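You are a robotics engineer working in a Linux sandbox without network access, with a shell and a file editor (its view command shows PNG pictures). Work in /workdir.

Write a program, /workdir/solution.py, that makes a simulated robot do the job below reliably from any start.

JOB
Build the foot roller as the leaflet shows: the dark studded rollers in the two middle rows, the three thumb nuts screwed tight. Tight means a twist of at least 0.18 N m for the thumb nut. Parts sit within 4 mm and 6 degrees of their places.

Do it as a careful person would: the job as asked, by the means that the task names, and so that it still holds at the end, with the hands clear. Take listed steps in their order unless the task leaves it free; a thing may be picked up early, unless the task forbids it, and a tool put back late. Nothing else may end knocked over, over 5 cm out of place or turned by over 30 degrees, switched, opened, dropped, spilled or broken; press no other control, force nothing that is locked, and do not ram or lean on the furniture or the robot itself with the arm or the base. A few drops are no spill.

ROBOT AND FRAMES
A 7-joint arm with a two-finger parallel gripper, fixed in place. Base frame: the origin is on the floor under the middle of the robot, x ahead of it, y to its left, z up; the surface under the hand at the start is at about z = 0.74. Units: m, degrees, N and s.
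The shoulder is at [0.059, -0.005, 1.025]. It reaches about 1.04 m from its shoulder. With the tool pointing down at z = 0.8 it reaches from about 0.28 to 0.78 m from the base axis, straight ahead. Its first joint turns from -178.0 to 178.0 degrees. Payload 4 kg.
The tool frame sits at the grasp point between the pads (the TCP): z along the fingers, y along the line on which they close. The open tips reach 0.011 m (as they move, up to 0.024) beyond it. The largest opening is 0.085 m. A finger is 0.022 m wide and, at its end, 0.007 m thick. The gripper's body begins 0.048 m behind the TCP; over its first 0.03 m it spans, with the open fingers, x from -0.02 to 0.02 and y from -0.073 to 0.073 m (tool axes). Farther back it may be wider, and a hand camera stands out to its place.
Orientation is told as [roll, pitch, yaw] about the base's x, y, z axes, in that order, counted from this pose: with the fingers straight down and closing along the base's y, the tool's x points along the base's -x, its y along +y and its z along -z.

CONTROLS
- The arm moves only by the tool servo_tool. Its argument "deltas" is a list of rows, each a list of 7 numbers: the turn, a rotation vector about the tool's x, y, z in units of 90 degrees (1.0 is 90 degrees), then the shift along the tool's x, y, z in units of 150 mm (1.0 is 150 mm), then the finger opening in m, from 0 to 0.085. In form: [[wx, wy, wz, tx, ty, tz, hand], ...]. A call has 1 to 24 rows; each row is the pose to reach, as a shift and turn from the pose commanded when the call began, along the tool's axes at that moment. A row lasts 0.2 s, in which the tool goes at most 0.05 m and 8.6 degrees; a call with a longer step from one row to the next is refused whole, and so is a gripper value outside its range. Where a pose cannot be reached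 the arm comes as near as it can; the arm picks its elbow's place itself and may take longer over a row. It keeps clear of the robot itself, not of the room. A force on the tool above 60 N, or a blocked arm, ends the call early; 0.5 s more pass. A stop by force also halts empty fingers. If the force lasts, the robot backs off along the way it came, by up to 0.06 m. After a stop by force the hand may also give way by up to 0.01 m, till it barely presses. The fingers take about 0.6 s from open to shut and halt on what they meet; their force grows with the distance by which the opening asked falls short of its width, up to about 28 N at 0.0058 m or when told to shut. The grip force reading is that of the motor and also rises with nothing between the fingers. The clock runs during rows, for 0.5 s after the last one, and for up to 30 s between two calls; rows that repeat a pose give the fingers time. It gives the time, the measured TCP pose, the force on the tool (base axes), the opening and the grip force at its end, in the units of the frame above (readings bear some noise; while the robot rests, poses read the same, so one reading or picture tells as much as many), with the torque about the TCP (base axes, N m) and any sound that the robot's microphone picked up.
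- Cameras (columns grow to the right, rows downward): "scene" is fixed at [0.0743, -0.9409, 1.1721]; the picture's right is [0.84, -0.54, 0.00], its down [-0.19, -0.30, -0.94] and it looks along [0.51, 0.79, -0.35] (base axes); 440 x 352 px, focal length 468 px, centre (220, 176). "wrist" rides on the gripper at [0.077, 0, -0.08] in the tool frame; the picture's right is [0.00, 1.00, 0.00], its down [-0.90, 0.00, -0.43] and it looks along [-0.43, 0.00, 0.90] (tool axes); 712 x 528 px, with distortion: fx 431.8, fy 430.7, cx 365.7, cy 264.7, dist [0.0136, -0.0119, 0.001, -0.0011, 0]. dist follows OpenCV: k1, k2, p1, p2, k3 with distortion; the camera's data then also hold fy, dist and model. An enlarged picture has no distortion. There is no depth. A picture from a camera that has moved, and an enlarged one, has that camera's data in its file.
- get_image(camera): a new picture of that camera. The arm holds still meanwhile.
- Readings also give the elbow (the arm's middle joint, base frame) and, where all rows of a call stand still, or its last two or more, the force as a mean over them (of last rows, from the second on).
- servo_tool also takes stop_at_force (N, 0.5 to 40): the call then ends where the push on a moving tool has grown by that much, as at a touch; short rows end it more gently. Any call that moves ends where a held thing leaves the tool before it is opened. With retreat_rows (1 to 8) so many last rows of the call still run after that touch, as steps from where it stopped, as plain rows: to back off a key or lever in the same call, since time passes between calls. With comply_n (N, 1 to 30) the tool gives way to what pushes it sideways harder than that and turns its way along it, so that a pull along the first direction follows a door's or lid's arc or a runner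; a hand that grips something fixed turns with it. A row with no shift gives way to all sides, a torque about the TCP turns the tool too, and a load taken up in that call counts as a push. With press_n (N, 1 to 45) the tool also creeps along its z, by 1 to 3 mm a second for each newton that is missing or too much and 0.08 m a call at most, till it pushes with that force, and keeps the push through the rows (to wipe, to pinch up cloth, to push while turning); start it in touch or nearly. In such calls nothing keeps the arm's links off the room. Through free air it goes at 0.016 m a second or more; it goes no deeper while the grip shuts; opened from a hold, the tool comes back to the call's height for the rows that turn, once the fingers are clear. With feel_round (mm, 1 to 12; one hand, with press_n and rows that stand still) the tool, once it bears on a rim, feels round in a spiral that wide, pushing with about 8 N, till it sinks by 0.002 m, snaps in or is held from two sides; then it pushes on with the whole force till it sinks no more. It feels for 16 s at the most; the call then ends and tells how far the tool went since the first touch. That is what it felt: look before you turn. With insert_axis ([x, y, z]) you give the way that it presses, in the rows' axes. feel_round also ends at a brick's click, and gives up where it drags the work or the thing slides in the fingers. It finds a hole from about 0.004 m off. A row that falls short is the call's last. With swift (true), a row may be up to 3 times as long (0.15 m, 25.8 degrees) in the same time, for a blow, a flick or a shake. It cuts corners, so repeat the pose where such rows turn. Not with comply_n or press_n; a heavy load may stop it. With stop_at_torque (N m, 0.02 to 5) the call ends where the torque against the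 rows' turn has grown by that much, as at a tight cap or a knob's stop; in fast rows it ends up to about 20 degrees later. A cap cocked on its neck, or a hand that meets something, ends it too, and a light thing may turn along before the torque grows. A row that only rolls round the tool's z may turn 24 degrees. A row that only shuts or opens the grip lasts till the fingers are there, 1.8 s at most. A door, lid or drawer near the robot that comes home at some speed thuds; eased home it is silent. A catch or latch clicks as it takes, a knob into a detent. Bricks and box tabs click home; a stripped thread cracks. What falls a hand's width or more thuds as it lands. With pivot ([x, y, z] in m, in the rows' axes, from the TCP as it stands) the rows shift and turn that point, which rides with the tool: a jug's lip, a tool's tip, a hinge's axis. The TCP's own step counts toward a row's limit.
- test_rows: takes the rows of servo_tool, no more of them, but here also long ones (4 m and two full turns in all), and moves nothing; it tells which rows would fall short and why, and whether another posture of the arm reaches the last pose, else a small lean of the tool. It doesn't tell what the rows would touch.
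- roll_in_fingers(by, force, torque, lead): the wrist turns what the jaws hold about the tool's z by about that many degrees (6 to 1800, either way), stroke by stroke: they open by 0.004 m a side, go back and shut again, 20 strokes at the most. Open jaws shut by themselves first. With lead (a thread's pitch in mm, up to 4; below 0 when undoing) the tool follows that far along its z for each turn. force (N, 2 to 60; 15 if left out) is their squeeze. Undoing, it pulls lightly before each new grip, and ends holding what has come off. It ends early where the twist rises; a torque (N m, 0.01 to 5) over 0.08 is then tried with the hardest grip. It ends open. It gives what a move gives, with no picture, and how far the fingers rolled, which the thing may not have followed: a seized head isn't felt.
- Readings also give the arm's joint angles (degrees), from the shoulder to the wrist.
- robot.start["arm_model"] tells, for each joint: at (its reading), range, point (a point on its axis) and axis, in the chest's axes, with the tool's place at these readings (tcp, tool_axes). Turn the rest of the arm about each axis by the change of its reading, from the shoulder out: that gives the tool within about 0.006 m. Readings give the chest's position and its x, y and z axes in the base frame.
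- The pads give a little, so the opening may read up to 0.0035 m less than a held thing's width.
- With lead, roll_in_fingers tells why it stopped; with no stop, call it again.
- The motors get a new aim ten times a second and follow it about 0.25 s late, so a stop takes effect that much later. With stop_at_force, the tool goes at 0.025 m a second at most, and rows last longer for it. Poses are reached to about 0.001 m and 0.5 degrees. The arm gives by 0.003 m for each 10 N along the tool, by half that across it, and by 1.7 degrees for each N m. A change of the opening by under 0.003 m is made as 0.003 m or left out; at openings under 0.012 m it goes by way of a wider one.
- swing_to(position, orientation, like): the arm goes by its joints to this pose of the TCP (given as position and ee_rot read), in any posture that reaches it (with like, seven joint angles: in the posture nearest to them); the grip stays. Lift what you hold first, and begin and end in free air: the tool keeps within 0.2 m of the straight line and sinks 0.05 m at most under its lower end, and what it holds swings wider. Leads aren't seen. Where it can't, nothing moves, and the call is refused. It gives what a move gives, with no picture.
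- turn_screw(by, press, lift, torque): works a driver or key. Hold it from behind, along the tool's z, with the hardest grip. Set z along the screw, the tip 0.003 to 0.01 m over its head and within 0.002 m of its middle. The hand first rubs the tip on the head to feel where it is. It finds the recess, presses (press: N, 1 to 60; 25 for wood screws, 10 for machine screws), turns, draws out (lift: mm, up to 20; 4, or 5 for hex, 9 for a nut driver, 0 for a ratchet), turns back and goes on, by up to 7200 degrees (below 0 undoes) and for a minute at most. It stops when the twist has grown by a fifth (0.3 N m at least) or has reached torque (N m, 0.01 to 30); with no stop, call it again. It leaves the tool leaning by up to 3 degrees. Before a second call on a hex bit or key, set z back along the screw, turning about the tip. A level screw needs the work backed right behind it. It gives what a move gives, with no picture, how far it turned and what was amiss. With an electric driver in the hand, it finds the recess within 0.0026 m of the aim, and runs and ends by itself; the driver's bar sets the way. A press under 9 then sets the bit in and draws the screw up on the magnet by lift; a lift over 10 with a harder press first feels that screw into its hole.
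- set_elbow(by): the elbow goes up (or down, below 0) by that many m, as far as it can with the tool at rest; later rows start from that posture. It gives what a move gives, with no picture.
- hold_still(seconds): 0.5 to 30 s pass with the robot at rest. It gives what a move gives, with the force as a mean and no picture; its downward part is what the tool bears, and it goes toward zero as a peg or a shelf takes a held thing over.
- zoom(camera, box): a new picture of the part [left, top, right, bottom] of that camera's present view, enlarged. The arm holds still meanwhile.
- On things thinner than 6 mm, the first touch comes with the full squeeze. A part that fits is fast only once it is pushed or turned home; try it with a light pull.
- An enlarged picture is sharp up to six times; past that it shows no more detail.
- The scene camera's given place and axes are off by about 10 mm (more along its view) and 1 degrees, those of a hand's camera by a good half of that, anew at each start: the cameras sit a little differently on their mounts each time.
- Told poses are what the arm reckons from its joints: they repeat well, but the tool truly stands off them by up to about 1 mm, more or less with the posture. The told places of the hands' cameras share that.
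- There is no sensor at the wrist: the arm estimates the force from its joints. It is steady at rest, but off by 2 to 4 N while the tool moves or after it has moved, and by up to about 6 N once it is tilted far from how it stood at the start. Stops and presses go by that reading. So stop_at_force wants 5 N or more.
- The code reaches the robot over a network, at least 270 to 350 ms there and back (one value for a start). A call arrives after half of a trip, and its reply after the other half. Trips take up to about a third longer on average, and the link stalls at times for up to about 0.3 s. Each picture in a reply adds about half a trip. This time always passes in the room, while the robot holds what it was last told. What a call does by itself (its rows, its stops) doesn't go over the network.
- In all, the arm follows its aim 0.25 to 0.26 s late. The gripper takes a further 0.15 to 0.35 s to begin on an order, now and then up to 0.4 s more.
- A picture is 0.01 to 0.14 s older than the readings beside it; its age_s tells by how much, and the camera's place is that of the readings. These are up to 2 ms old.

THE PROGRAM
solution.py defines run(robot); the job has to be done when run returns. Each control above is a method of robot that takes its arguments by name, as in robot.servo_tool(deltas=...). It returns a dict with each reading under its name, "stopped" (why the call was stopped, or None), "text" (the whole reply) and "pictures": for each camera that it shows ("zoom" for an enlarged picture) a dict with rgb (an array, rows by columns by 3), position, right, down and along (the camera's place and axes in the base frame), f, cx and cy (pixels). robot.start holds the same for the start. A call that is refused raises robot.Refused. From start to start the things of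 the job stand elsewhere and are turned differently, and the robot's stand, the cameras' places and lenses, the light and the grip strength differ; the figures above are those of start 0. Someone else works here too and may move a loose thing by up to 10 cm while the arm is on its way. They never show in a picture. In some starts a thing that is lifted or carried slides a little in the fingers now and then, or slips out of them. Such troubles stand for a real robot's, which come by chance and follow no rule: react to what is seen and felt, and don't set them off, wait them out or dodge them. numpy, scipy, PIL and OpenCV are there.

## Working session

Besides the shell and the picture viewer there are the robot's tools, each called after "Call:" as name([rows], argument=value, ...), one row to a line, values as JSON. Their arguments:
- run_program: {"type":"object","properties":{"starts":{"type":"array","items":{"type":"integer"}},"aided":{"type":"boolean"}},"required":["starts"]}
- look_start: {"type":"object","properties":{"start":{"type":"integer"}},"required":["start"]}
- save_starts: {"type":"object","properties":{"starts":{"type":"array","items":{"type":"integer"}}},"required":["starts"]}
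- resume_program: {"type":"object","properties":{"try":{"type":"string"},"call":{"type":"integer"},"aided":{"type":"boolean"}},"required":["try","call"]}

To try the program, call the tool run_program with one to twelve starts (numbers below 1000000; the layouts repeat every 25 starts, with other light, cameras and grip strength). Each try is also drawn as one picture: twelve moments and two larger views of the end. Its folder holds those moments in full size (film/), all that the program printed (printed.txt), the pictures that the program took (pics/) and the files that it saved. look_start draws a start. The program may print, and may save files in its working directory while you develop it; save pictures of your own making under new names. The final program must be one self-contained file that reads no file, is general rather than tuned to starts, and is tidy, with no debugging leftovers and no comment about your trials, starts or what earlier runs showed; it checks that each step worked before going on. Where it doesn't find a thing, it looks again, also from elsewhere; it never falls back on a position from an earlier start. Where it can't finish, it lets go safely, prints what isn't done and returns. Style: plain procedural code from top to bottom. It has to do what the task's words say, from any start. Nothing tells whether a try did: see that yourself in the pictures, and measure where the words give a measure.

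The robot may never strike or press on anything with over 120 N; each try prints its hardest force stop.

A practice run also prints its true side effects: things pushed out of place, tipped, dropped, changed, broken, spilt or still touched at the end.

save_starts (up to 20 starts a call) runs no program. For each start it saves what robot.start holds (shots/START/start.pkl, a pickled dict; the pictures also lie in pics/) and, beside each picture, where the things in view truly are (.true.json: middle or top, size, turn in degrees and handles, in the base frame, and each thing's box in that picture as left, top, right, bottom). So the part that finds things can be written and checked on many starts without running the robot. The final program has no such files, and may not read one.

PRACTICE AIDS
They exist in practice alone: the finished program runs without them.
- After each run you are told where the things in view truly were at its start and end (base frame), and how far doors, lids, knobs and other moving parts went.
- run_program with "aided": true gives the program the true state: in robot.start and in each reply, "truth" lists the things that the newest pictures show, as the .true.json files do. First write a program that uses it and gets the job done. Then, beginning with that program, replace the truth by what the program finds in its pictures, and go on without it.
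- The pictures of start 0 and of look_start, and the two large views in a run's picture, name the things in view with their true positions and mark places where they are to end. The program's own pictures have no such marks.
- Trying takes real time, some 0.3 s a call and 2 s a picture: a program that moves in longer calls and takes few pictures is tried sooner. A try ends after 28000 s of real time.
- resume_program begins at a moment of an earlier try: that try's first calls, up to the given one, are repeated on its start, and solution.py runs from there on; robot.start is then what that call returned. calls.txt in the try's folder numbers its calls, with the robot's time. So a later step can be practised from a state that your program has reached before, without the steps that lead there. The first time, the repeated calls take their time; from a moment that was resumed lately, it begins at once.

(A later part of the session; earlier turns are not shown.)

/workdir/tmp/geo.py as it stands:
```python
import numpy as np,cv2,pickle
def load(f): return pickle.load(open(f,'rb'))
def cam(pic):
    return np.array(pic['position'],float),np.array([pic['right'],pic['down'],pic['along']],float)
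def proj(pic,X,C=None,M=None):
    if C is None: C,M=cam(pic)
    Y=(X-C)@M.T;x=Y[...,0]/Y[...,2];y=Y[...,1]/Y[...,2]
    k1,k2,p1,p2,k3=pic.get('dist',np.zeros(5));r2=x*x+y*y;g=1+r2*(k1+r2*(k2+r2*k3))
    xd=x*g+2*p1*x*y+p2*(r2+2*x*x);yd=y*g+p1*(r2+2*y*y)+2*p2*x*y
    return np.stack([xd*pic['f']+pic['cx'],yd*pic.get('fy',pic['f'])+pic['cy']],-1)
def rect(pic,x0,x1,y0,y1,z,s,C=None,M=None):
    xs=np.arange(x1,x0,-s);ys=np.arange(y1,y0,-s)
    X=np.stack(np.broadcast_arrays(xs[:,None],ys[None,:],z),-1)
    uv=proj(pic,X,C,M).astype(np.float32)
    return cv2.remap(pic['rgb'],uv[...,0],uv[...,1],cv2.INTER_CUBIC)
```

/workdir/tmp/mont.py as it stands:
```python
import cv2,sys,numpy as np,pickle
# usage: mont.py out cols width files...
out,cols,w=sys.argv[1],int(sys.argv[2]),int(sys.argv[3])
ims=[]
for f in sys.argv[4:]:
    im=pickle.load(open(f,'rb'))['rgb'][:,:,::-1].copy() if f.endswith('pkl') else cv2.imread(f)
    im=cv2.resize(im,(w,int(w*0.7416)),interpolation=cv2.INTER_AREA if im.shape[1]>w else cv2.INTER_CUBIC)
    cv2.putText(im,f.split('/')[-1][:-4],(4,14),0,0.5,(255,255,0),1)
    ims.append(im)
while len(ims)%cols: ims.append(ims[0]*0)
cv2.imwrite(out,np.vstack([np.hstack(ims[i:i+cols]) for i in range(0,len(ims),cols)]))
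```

```bash
cd /workdir && cat src/explib.py && cat tmp/f2.py && cat tmp/r1.py
```

```text
import numpy as np, cv2, pickle, time
from scipy.spatial.transform import Rotation as Rot
R0=np.diag([-1.,1.,-1.])
S={}
def rot_of(e): return Rot.from_euler('xyz',e,degrees=True).as_matrix()@R0
def euler_of(R): return Rot.from_matrix(R@R0).as_euler('xyz',degrees=True)
def Rz(a): return Rot.from_euler('z',a,degrees=True).as_matrix()
def ori(yaw,lean=0,toward=0):
    ax=np.array([np.sin(np.radians(toward)),-np.cos(np.radians(toward)),0])
    return Rot.from_rotvec(ax*np.radians(lean)).as_matrix()@Rz(yaw)@R0
def note(r):
    if 'position' in r:
        S['p']=np.array(r['position']);S['R']=rot_of(r['ee_rot']);S['q']=np.array(r['joint angles']);S['r']=r
    return r
def init(robot):
    S['robot']=robot;S['hand']=0.085;note(robot.start);S['pics']=[]
    S['arm']=robot.start.get('arm_model') or ARM
ARM={'at': [-9.73, 30.06, -45.29, 79.69, 21.3, 78.89, 144.24], 'range': [[-175.0, 175.0], [-126.0, 126.0], [-175.0, 175.0], [2.0, 145.0], [-175.0, 175.0], [-117.0, 117.0], [-175.0, 175.0]], 'point': [[0.06, 0.0, -0.1284], [0.0591, -0.0053, 0.0], [0.1619, -0.0294, 0.1821], [0.2627, -0.0421, 0.3664], [0.4257, 0.0823, 0.3287], [0.51, 0.1432, 0.3084], [0.51, 0.1433, 0.1409]], 'axis': [[0.0, 0.0, 1.0], [0.169, 0.9856, 0.0], [-0.4938, 0.0847, -0.8655], [-0.4873, 0.7973, 0.356], [-0.797, -0.5728, 0.1918], [-0.5837, 0.812, -0.0004], [-0.0009, -0.0001, 1.0]], 'slides': [False, False, False, False, False, False, False], 'tcp': [0.5102, 0.1433, -0.0011], 'tool_axes': [[-1.0, 0.001, -0.0009], [0.001, 1.0, 0.0001], [0.0009, 0.0001, -1.0]]}
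def fk(q):
    a=S.get('arm',ARM);R=np.eye(3);t=np.array([0,0,1.0249]);P=[];A=[]
    for i in range(7):
        p=np.array(a['point'][i]);x=np.array(a['axis'][i])
        P.append(R@p+t);A.append(R@x)
        Ri=cv2.Rodrigues(x/np.linalg.norm(x)*np.radians(q[i]-a['at'][i]))[0]
        t=t+R@(p-Ri@p);R=R@Ri
    return R@np.array(a['tcp'])+t,R@np.array(a['tool_axes']).T,np.array(P),np.array(A)
def ik(p,R):
    az=np.degrees(np.arctan2(p[1],p[0]-0.06));best=None
    rg=np.array(S.get('arm',ARM)['range'])
    for q7 in (0,120,-120):
        q=np.array([az,50,0,60,0,60,q7],float)
        q[0]=az*np.sign(S.get('arm',ARM)['axis'][0][2])
        for it in range(60):
            t,Rt,P,A=fk(q)
            e=np.r_[p-t,0.3*Rot.from_matrix(R@Rt.T).as_rotvec()]
            J=np.vstack([np.cross(A,t-P).T,0.3*A.T]);J[:,2]=0
            d=np.degrees(J.T@np.linalg.solve(J@J.T+1e-4*np.eye(6),e))
            q=np.clip(q+d*min(1,25/max(np.abs(d).max(),1e-9)),rg[:,0],rg[:,1])
            if np.linalg.norm(e)<2e-4: return q
    return None
def swing(p,R):
    p=np.array(p,float);q=ik(p,R)
    r=note(S['robot'].swing_to(position=[float(x) for x in p],orientation=[float(x) for x in euler_of(R)],like=[float(x) for x in q]))
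    print('swing',np.round(p,3),np.round(q),r['position'],r['ee_rot'],r['joint angles'],r['stopped'],r['time_s'])
    return r
def move(p=None,R=None,hand=None,step=0.04,hold=0,**kw):
    p=S['p'] if p is None else np.array(p,float);R=S['R'] if R is None else R
    if hand is not None:S['hand']=hand
    while True:
        d=S['R'].T@(p-S['p']);w=Rot.from_matrix(S['R'].T@R).as_rotvec(degrees=True)
        n=max(1,int(np.ceil(max(np.linalg.norm(d)/step,np.linalg.norm(w)/8))))
        m=min(n,24-hold)
        rows=[[*(w*k/n/90),*(d*k/n/0.15),S['hand']] for k in range(1,m+1)]
        rows+=[rows[-1]]*hold
        r=note(S['robot'].servo_tool(deltas=[[float(x) for x in a] for a in rows],**kw))
        if m==n or r['stopped']:break
    print('move',np.round(p,4),r['position'],r['ee_rot'],r['joint angles'],r['force'],r['gripper_width'],r['gripper_force'],r['stopped'],r['time_s'])
    return r
def snap(tag='',box=None,cam='wrist'):
    r=S['robot'].get_image(camera=cam) if box is None else S['robot'].zoom(camera=cam,box=box)
    pic=dict(r['pictures'][cam if box is None else 'zoom'],tag=tag,p=S['p'],R=S['R'],truth=r.get('truth'),text=r['text'])
    pickle.dump(pic,open(f'pic{len(S["pics"]):03d}.pkl','wb'));S['pics'].append(0)
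    return pic
from ef import *
import ef
def prep(p): return cv2.GaussianBlur((p['rgb'].astype(np.float32)/255)**GAM/GAM*2,(0,0),0.7)
O=np.array([0.64,-0.1,0.74])
for GAM,keys,ik in ((1,['F','nw','bl','cd','W'],[]),(1,['F','nw','bl','cd','W'],['f','fy','cx','cy','k1']),(1,['F','nw','bl','cd','W','L','LP','r1','r2'],[]),(2.2,['F','nw','bl','cd','W','L','LP','r1','r2'],[]),(1,['F','nw','bl','cd','W','L','LP','r1','r2'],['f','fy','cx','cy','k1'])):
  P=[load(f'runs/005_start8/pic{i:03d}.pkl') for i in range(10)];cs=load('tmp/cs0.pkl')[:10]
  I=[prep(p) for p in P];d=dict(D0,F=0.014)
  def bump(p,k,e):
    p=dict(p)
    if k=='k1':p['dist']=p['dist']+[e*1e-3,0,0,0,0]
    else:p[k]+=e
    return p
  for it,reach in enumerate([6,5,4,4,3,3,3,2,2,2]):
    A=[];b=[];N=[];n=len(P)*6+len(keys)+len(ik)
    for k,p in enumerate(P):
        C,M=cs[k];nm,X,T=frame_edges(d,C-O);uv=proj(p,X+O,C,M)
        ok=~hidden(X,C-O,boxes(d))&~((uv[:,1]>325)&((uv[:,0]<245)|(uv[:,0]>520)))
        q,nn,w,st=measure(I[k],p,C,M,X+O,T,reach);r=((q-uv)*nn).sum(1)
        w=w*ok/(1+(r/(reach/4))**2)
        G=np.stack([((proj(p,X+O+e*1e-5,C,M)-uv)*nn).sum(1)/1e-5 for e in np.eye(3)],1)
        J=np.zeros((len(X),n));J[:,6*k:6*k+3]=-G;J[:,6*k+3:6*k+6]=-np.cross(X+O-C,G)
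        for j,kk in enumerate(keys):
            d2=dict(d);d2[kk]+=1e-5;J[:,len(P)*6+j]=((frame_edges(d2,C-O)[1]-X)*G).sum(1)/1e-5
        for j,kk in enumerate(ik): J[:,len(P)*6+len(keys)+j]=((proj(bump(p,kk,0.1),X+O,C,M)-uv)*nn).sum(1)/0.1
        A.append(J*np.sqrt(w)[:,None]);b.append(r*np.sqrt(w));N.append((nm,r,w,ok,st))
    A=np.vstack(A);b=np.concatenate(b)
    x=np.linalg.solve(A.T@A+1e-3*np.eye(n),A.T@b)
    cs=[(C+x[6*k:6*k+3],M@Rot.from_rotvec(x[6*k+3:6*k+6]).as_matrix().T) for k,(C,M) in enumerate(cs)]
    for j,kk in enumerate(keys):d[kk]+=x[len(P)*6+j]
    for j,kk in enumerate(ik):P=[bump(p,kk,x[len(P)*6+len(keys)+j]) for p in P]
  nm,r,w,ok,st=[np.concatenate([a[i] for a in N]) for i in range(5)]
  print(GAM,{k:float(round(d[k]*1000,2)) for k in keys},[float(round(P[0][k],1)) for k in ('f','fy','cx','cy')],P[0]['dist'][0].round(4),'sumw',w.sum().round(),{str(g):float(np.round(np.median(np.abs(r[(nm==g)&(w>0.02)])),2)) for g in np.unique(nm)})
from ef import *
NOM=np.array([[0,1,0],[-0.9023,0,-0.4312],[-0.4312,0,0.9023]])
x=np.r_[np.array([-5.3,3.5,-5.6])/1000,np.radians([-0.41,-0.22,0.48])]
def cm(p):
    C=p['p']+p['R']@[0.077,0,-0.08];M=NOM@p['R'].T
    return C+M.T@x[:3],Rot.from_rotvec(x[3:6]).as_matrix()@M
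if __name__=='__main__':
  p=load('runs/005_start8/pic011.pkl')
  a=rect(p,0.655,0.765,0.055,0.325,0.7615,0.00015,*cm(p))
  im=np.clip(a[:,:,::-1]*1.5,0,255).astype(np.uint8)
  for k in range(0,27): im[:12,int(k*66.667)]=255;im[355:375,int(k*66.667)]=255
  p=load('runs/007_start8/pic003.pkl');b=cv2.resize(p['rgb'][280:420,300:460],None,fx=3.5,fy=3.5,interpolation=2)
  p=load('runs/006_start8/pic017.pkl');c=cv2.resize(p['rgb'][140:280,290:470],None,fx=3.5,fy=3.5,interpolation=2)
  p=load('runs/006_start8/pic001.pkl');e=cv2.resize(p['rgb'][140:280,290:470],None,fx=3.5,fy=3.5,interpolation=2)
  bb=np.clip(np.hstack([b,c,e])[:,:1800,::-1]*1.5,0,255).astype(np.uint8)
  cv2.imwrite('tmp/a.png',np.vstack([im[:,:1800],bb]))
```

```bash
cd /workdir && python tmp/mont.py tmp/a.png 4 480 runs/009_start3/v0*.pkl && python tmp/mont.py tmp/b.png 4 480 runs/009_start22/v00[1-7].pkl runs/009_start6/v00[1-5].pkl && python -c "
import pickle
p=pickle.load(open('runs/009_start3/v002.pkl','rb'))
print({k:v for k,v in p.items() if k not in('rgb','truth')})
for t in p['truth']:print(t)
"
```

```text
{'position': array([ 0.5835, -0.0986,  1.1588]), 'right': array([ 0.0013, -1.    , -0.0022]), 'down': array([-0.9939, -0.001 , -0.1098]), 'along': array([ 0.1098,  0.0024, -0.9939]), 'f': 431.8, 'cx': 365.7, 'cy': 264.7, 'fy': 430.7, 'dist': array([ 0.0136, -0.0119,  0.001 , -0.0011,  0.    ]), 'model': 'radial', 'age_s': 0.042, 'tag': 'survey', 'tool': array([[ 8.48970395e-01,  1.74532837e-03,  5.28437530e-01,
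         5.60400000e-01],
       [ 1.48173437e-03, -9.99998477e-01,  9.22298415e-04,
        -1.00200000e-01],
       [ 5.28438335e-01,  5.42101086e-20, -8.48971688e-01,
         1.05030000e+00],
       [ 0.00000000e+00,  0.00000000e+00,  0.00000000e+00,
         1.00000000e+00]]), 'width': 0.0851}
{'name': 'foot roller frame', 'centre': [0.64, -0.1, 0.774], 'size': [0.261, 0.224, 0.069], 'yaw': -90.0, 'tilt': 0, 'foot_top_z': [0.74, 0.809]}
{'name': 'ribbed roller', 'centre': [0.552, 0.254, 0.762], 'size': [0.11, 0.031, 0.031], 'yaw': -90.0, 'tilt': 0, 'foot_top_z': [0.746, 0.777]}
{'name': 'ribbed roller', 'centre': [0.614, 0.126, 0.762], 'size': [0.11, 0.031, 0.031], 'yaw': -90.0, 'tilt': 0, 'foot_top_z': [0.746, 0.777]}
{'name': 'studded roller', 'centre': [0.552, 0.126, 0.762], 'size': [0.11, 0.031, 0.031], 'yaw': -90.0, 'tilt': 0, 'foot_top_z': [0.746, 0.777]}
{'name': 'studded roller', 'centre': [0.676, 0.254, 0.762], 'size': [0.11, 0.031, 0.031], 'yaw': -90.0, 'tilt': 0, 'foot_top_z': [0.746, 0.777]}
{'name': 'studded roller', 'centre': [0.676, 0.126, 0.762], 'size': [0.11, 0.031, 0.031], 'yaw': -90.0, 'tilt': 0, 'foot_top_z': [0.746, 0.777]}
{'name': 'studded roller', 'centre': [0.738, 0.126, 0.762], 'size': [0.11, 0.031, 0.031], 'yaw': -90.0, 'tilt': 0, 'foot_top_z': [0.746, 0.777]}
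{'name': 'ribbed roller', 'centre': [0.614, 0.254, 0.762], 'size': [0.11, 0.031, 0.031], 'yaw': -90.0, 'tilt': 0, 'foot_top_z': [0.746, 0.777]}
{'name': 'ribbed roller', 'centre': [0.738, 0.254, 0.762], 'size': [0.11, 0.031, 0.031], 'yaw': -90.0, 'tilt': 0, 'foot_top_z': [0.746, 0.777]}
{'name': 'cover rail', 'centre': [0.47, -0.211, 0.75], 'size': [0.018, 0.224, 0.02], 'yaw': 7.0, 'tilt': 0, 'foot_top_z': [0.74, 0.76]}
{'name': 'cover rail', 'centre': [0.645, -0.352, 0.762], 'size': [0.018, 0.224, 0.02], 'yaw': -90.0, 'tilt': 0, 'foot_top_z': [0.752, 0.772]}
{'name': 'cover rail', 'centre': [0.645, -0.404, 0.762], 'size': [0.018, 0.224, 0.02], 'yaw': -90.0, 'tilt': 0, 'foot_top_z': [0.752, 0.772]}
{'name': 'thumb nut', 'centre': [0.596, -0.575, 0.748], 'size': [0.026, 0.026, 0.017], 'yaw': -126.0, 'tilt': 0, 'foot_top_z': [0.74, 0.757]}
{'name': 'thumb nut', 'centre': [0.844, -0.365, 0.748], 'size': [0.026, 0.026, 0.017], 'yaw': 141.0, 'tilt': 0, 'foot_top_z': [0.74, 0.757]}
{'name': 'thumb nut', 'centre': [0.9, -0.438, 0.748], 'size': [0.026, 0.026, 0.017], 'yaw': 174.0, 'tilt': 0, 'foot_top_z': [0.74, 0.757]}
{'name': 'foot roller leaflet', 'centre': [0.878, -0.1, 0.873], 'size': [0.42, 0.193, 0.265], 'yaw': -90.0, 'tilt': 0, 'foot_top_z': [0.74, 1.005]}
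```

View /workdir/tmp/a.png

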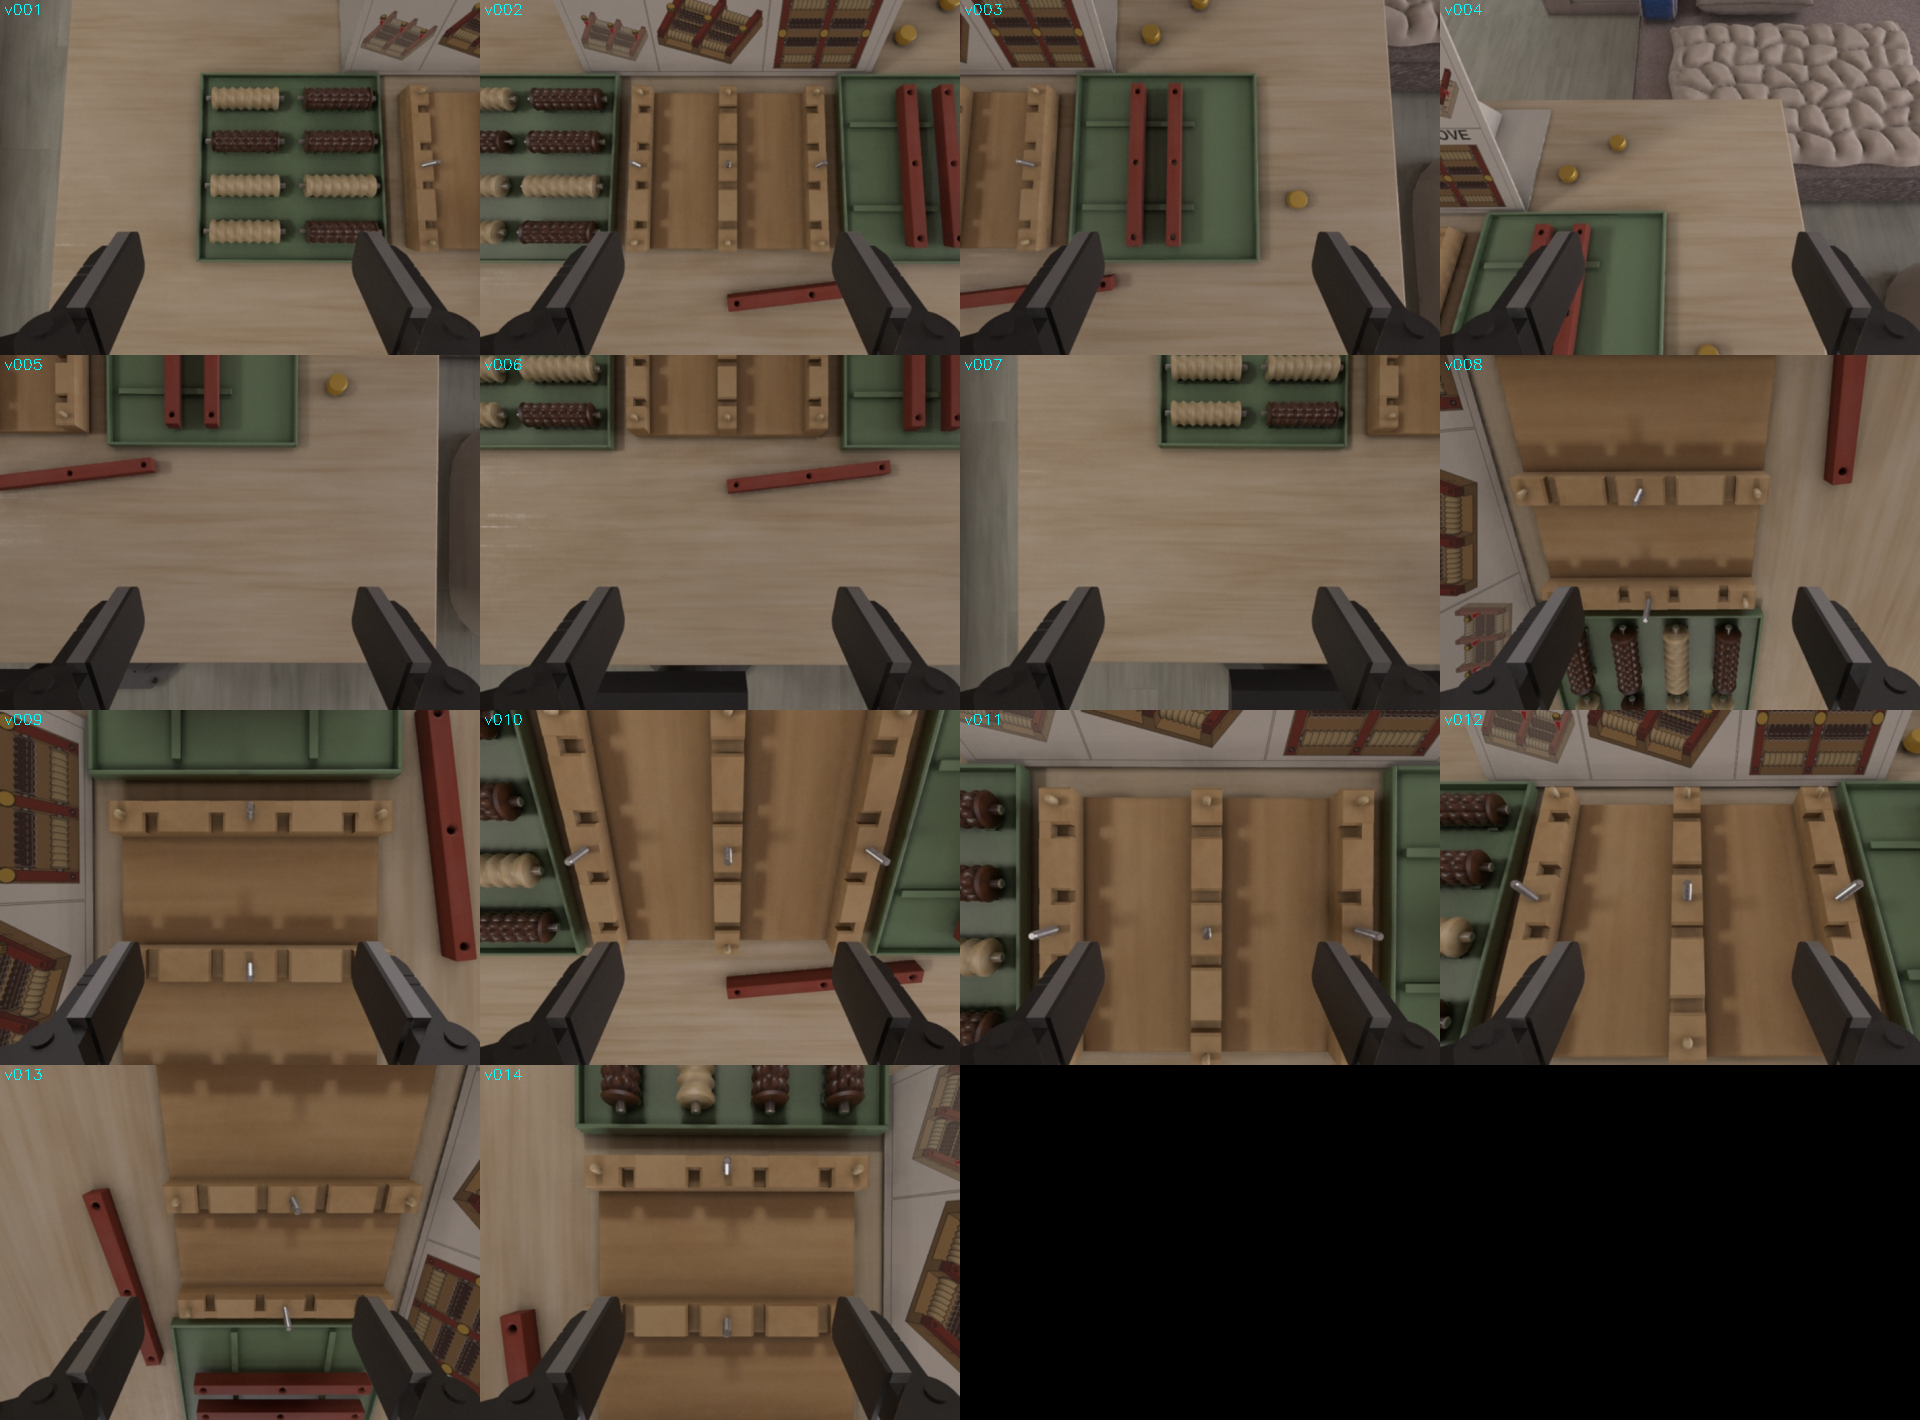

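View /workdir/tmp/b.png

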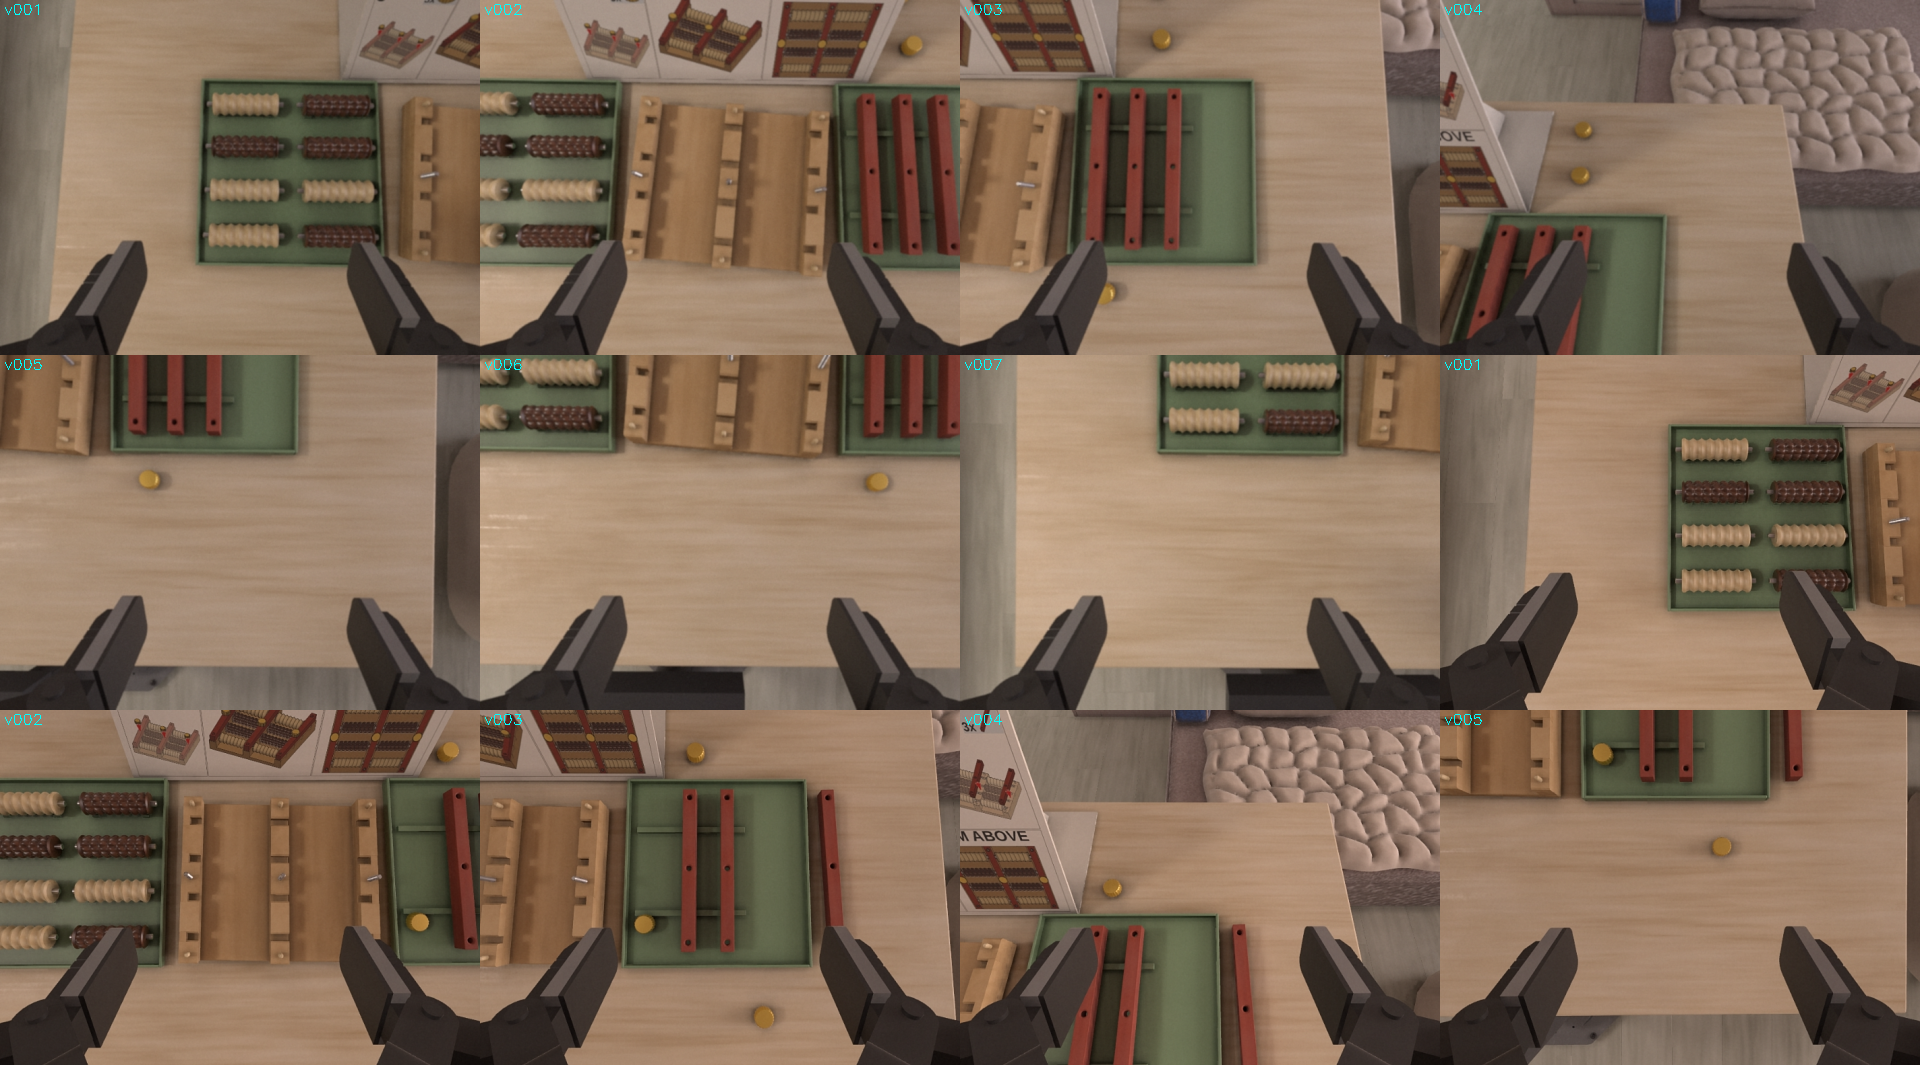

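```bash
cd /workdir && python tmp/mont.py tmp/a.png 3 640 runs/006_start8/pic000.pkl runs/006_start8/pic002.pkl runs/006_start8/pic018.pkl runs/006_start8/pic032.pkl runs/006_start8/pic034.pkl runs/006_start8/pic036.pkl runs/007_start8/pic001.pkl runs/007_start8/pic004.pkl runs/007_start8/pic005.pkl; python - <<'E'
import pickle,glob
for f in sorted(glob.glob('runs/007_start8/pic*.pkl'))+sorted(glob.glob('runs/006_start8/pic*.pkl'))[28:40]:
    p=pickle.load(open(f,'rb'));print(f[5:8],f[-7:-4],p['tag'],p['p'],end=' | ')
E
```

```text
007 000 nut above [ 0.4036 -0.301   0.7965] | 007 001 nut around [ 0.4046 -0.3013  0.7664] | 007 002 nut gripped [ 0.4048 -0.3014  0.7668] | 007 003 nut held [ 0.4034 -0.3     0.8668] | 007 004 nut over [ 0.6401 -0.0995  0.8443] | 007 005 nut on [ 0.6406 -0.0998  0.832 ] | 007 006 turned [ 0.6414 -0.1003  0.8308] | 007 007 turned [ 0.641  -0.1001  0.8297] | 007 008 turned [ 0.6409 -0.0999  0.8287] | 007 009 turned [ 0.6414 -0.1002  0.8278] | 006 028 roller above [0.7325 0.2545 0.8544] | 006 029 roller held [0.7336 0.254  0.8555] | 006 030 roller over slot [ 0.5618 -0.0413  0.8144] | 006 031 roller done [ 0.5614 -0.0408  0.8699] | 006 032 rail above [ 0.6413 -0.2998  0.8762] | 006 033 rail held [ 0.6393 -0.2994  0.8772] | 006 034 rail over [0.6345 0.019  0.8403] | 006 035 rail in [0.6341 0.0188 0.8058] | 006 036 rail done [0.6345 0.0185 0.8845] | 006 037 rail above [ 0.642  -0.3525  0.8751] | 006 038 rail held [ 0.6393 -0.3513  0.877 ] | 006 039 rail over [ 0.6352 -0.0986  0.8399] | 
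```

View /workdir/tmp/a.png

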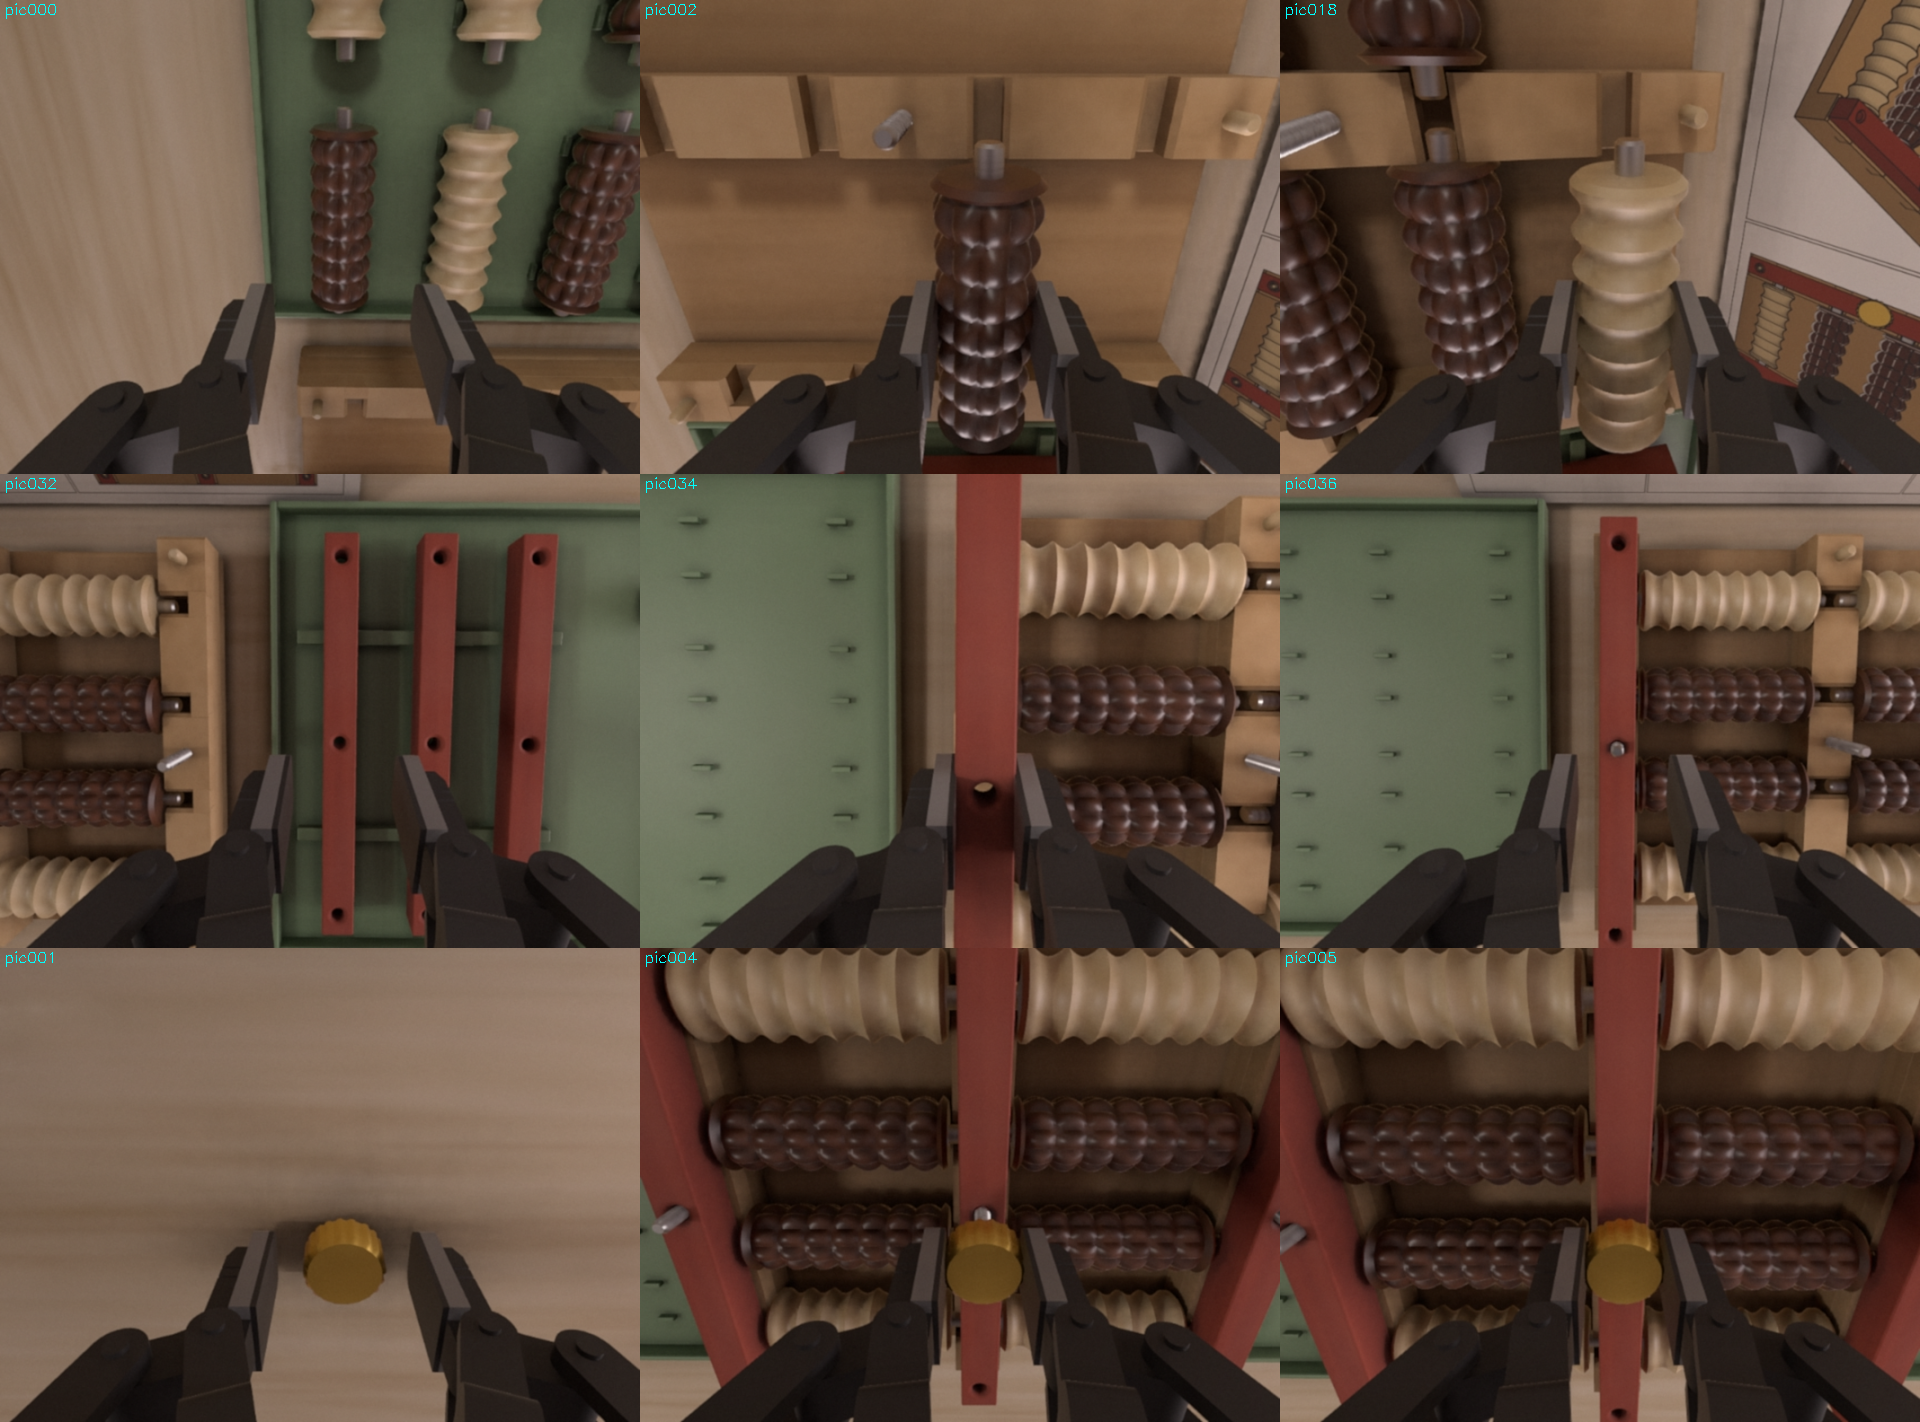

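```bash
cd /workdir && cat > tmp/col.py <<'E'
import sys;sys.path.insert(0,'tmp')
from geo import *
import glob,json
np.set_printoptions(precision=2,suppress=True,linewidth=200)
for st in (3,5,6,9,20,22):
    out={}
    for k in range(1,8):
        p=load(f'runs/009_start{st}/v{k:03d}.pkl')
        im=cv2.GaussianBlur(p['rgb'].astype(np.float32),(0,0),1.2)+2
        L=np.dstack([np.log(im[...,0]/im[...,1]),np.log(im[...,1]/im[...,2]),np.log(im[...,1])])
        out.setdefault('median%d'%k,[]).append(np.median(L[:340].reshape(-1,3),0)) if k in(1,2,4,6) else 0
        for t in p['truth']:
            c=np.array(t['centre']);n=t['name'].split()[-1] if 'roller'!=t['name'][-6:] else t['name'].split()[0]
            if n=='rail':c=c+[0.04*np.cos(np.radians(t['yaw']+90)),0.04*np.sin(np.radians(t['yaw']+90)),0.005]
            if n=='frame':
                pts={'floor':c+[0,0.06,-0.02],'tray':np.array([0.645,c[1]-0.385,0.746]),'leaf':np.array([0.79,c[1]+0.09,0.762])}
            else: pts={n:c}
            for n,c in pts.items():
                u=proj(p,c).round().astype(int)
                if 10<u[0]<700 and 10<u[1]<325: out.setdefault(n,[]).append(np.median(L[u[1]-3:u[1]+4,u[0]-3:u[0]+4].reshape(-1,3),0))
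    ref=out['median6'][0]
    print(st,'ref',ref,' '.join(f'{n}:{np.median(v,0)-ref}' for n,v in out.items() if n not in('median6','leaflet')))
E
python tmp/col.py; python - <<'E'
import pickle,numpy as np,cv2
np.set_printoptions(precision=2,suppress=True,linewidth=200)
ims=[]
for i in range(25):
    w=pickle.load(open(f'/workdir/shots/{i}/start.pkl','rb'))['pictures']['wrist']
    ims.append(cv2.resize(w['rgb'][:,:,::-1],(356,264),interpolation=3))
    print(i,w['rgb'].shape[:2],w['f'],w['dist'][:2],end=';')
cv2.imwrite('/workdir/tmp/a.png',np.vstack([np.hstack(ims[i:i+5]) for i in range(0,25,5)]))
E
```

```text
3 ref [0.15 0.19 4.69] median1:[-0.01 -0.   -0.06] floor:[ 0.12  0.18 -0.17] leaf:[-0.06 -0.12  0.03] ribbed:[0.01 0.05 0.02] studded:[ 0.19 -0.02 -0.92] tray:[-0.27  0.07 -0.23] median2:[ 0.02  0.07 -0.28] rail:[ 0.51 -0.03 -0.72] nut:[ 0.11  0.59 -0.11] median4:[-0.02 -0.09 -0.  ]
5 ref [0.21 0.25 4.69] median1:[-0.01  0.   -0.04] floor:[ 0.11  0.17 -0.17] leaf:[-0.06 -0.12  0.06] ribbed:[0.02 0.07 0.06] studded:[ 0.26  0.04 -1.01] tray:[-0.26  0.07 -0.24] median2:[ 0.03  0.06 -0.3 ] rail:[ 0.54 -0.03 -0.81] nut:[ 0.11  0.59 -0.1 ] median4:[-0.02 -0.09 -0.06]
6 ref [0.21 0.22 4.9 ] median1:[-0.02 -0.01 -0.12] leaf:[-0.05 -0.11 -0.09] ribbed:[ 0.02  0.09 -0.24] studded:[ 0.19  0.04 -1.23] tray:[-0.26  0.08 -0.34] median2:[ 0.02  0.06 -0.41] floor:[ 0.12  0.17 -0.3 ] rail:[ 0.51 -0.02 -0.8 ] nut:[ 0.07  0.45 -0.31] median4:[-0.01 -0.08 -0.11]
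9 ref [0.14 0.19 4.97] median1:[-0.01  0.   -0.12] floor:[ 0.12  0.17 -0.3 ] leaf:[-0.05 -0.12 -0.04] ribbed:[0.01 0.04 0.02] studded:[ 0.15 -0.04 -0.89] tray:[-0.26  0.07 -0.3 ] median2:[ 0.04  0.05 -0.46] rail:[ 0.52 -0.03 -0.8 ] nut:[ 0.12  0.58 -0.25] median4:[-0.02 -0.09 -0.1 ]
20 ref [0.15 0.15 4.84] median1:[ 0.    0.02 -0.27] floor:[ 0.12  0.18 -0.3 ] leaf:[-0.05 -0.11 -0.12] ribbed:[ 0.02  0.06 -0.08] studded:[ 0.24  0.02 -1.03] tray:[-0.25  0.07 -0.38] median2:[ 0.03  0.06 -0.36] rail:[ 0.51 -0.02 -0.72] nut:[ 0.1   0.58 -0.12] median4:[-0.01 -0.09 -0.07]
22 ref [0.17 0.2  4.93] median1:[-0.01  0.   -0.15] floor:[ 0.11  0.16 -0.22] leaf:[-0.06 -0.12  0.02] ribbed:[0.01 0.06 0.03] studded:[ 0.21 -0.01 -0.99] tray:[-0.26  0.07 -0.35] median2:[ 0.01  0.03 -0.28] rail:[ 0.51 -0.03 -0.73] nut:[ 0.11  0.58 -0.19] median4:[-0.01 -0.09 -0.18]
0 (528, 712) 431.8 [ 0.01 -0.01];1 (528, 712) 431.8 [ 0.01 -0.01];2 (528, 712) 431.8 [ 0.01 -0.01];3 (528, 712) 431.8 [ 0.01 -0.01];4 (528, 712) 431.8 [ 0.01 -0.01];5 (528, 712) 431.8 [ 0.01 -0.01];6 (528, 712) 431.8 [ 0.01 -0.01];7 (528, 712) 431.8 [ 0.01 -0.01];8 (528, 712) 431.8 [ 0.01 -0.01];9 (528, 712) 431.8 [ 0.01 -0.01];10 (528, 712) 431.8 [ 0.01 -0.01];11 (528, 712) 431.8 [ 0.01 -0.01];12 (528, 712) 431.8 [ 0.01 -0.01];13 (528, 712) 431.8 [ 0.01 -0.01];14 (528, 712) 431.8 [ 0.01 -0.01];15 (528, 712) 431.8 [ 0.01 -0.01];16 (528, 712) 431.8 [ 0.01 -0.01];17 (528, 712) 431.8 [ 0.01 -0.01];18 (528, 712) 431.8 [ 0.01 -0.01];19 (528, 712) 431.8 [ 0.01 -0.01];20 (528, 712) 431.8 [ 0.01 -0.01];21 (528, 712) 431.8 [ 0.01 -0.01];22 (528, 712) 431.8 [ 0.01 -0.01];23 (528, 712) 431.8 [ 0.01 -0.01];24 (528, 712) 431.8 [ 0.01 -0.01];
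```

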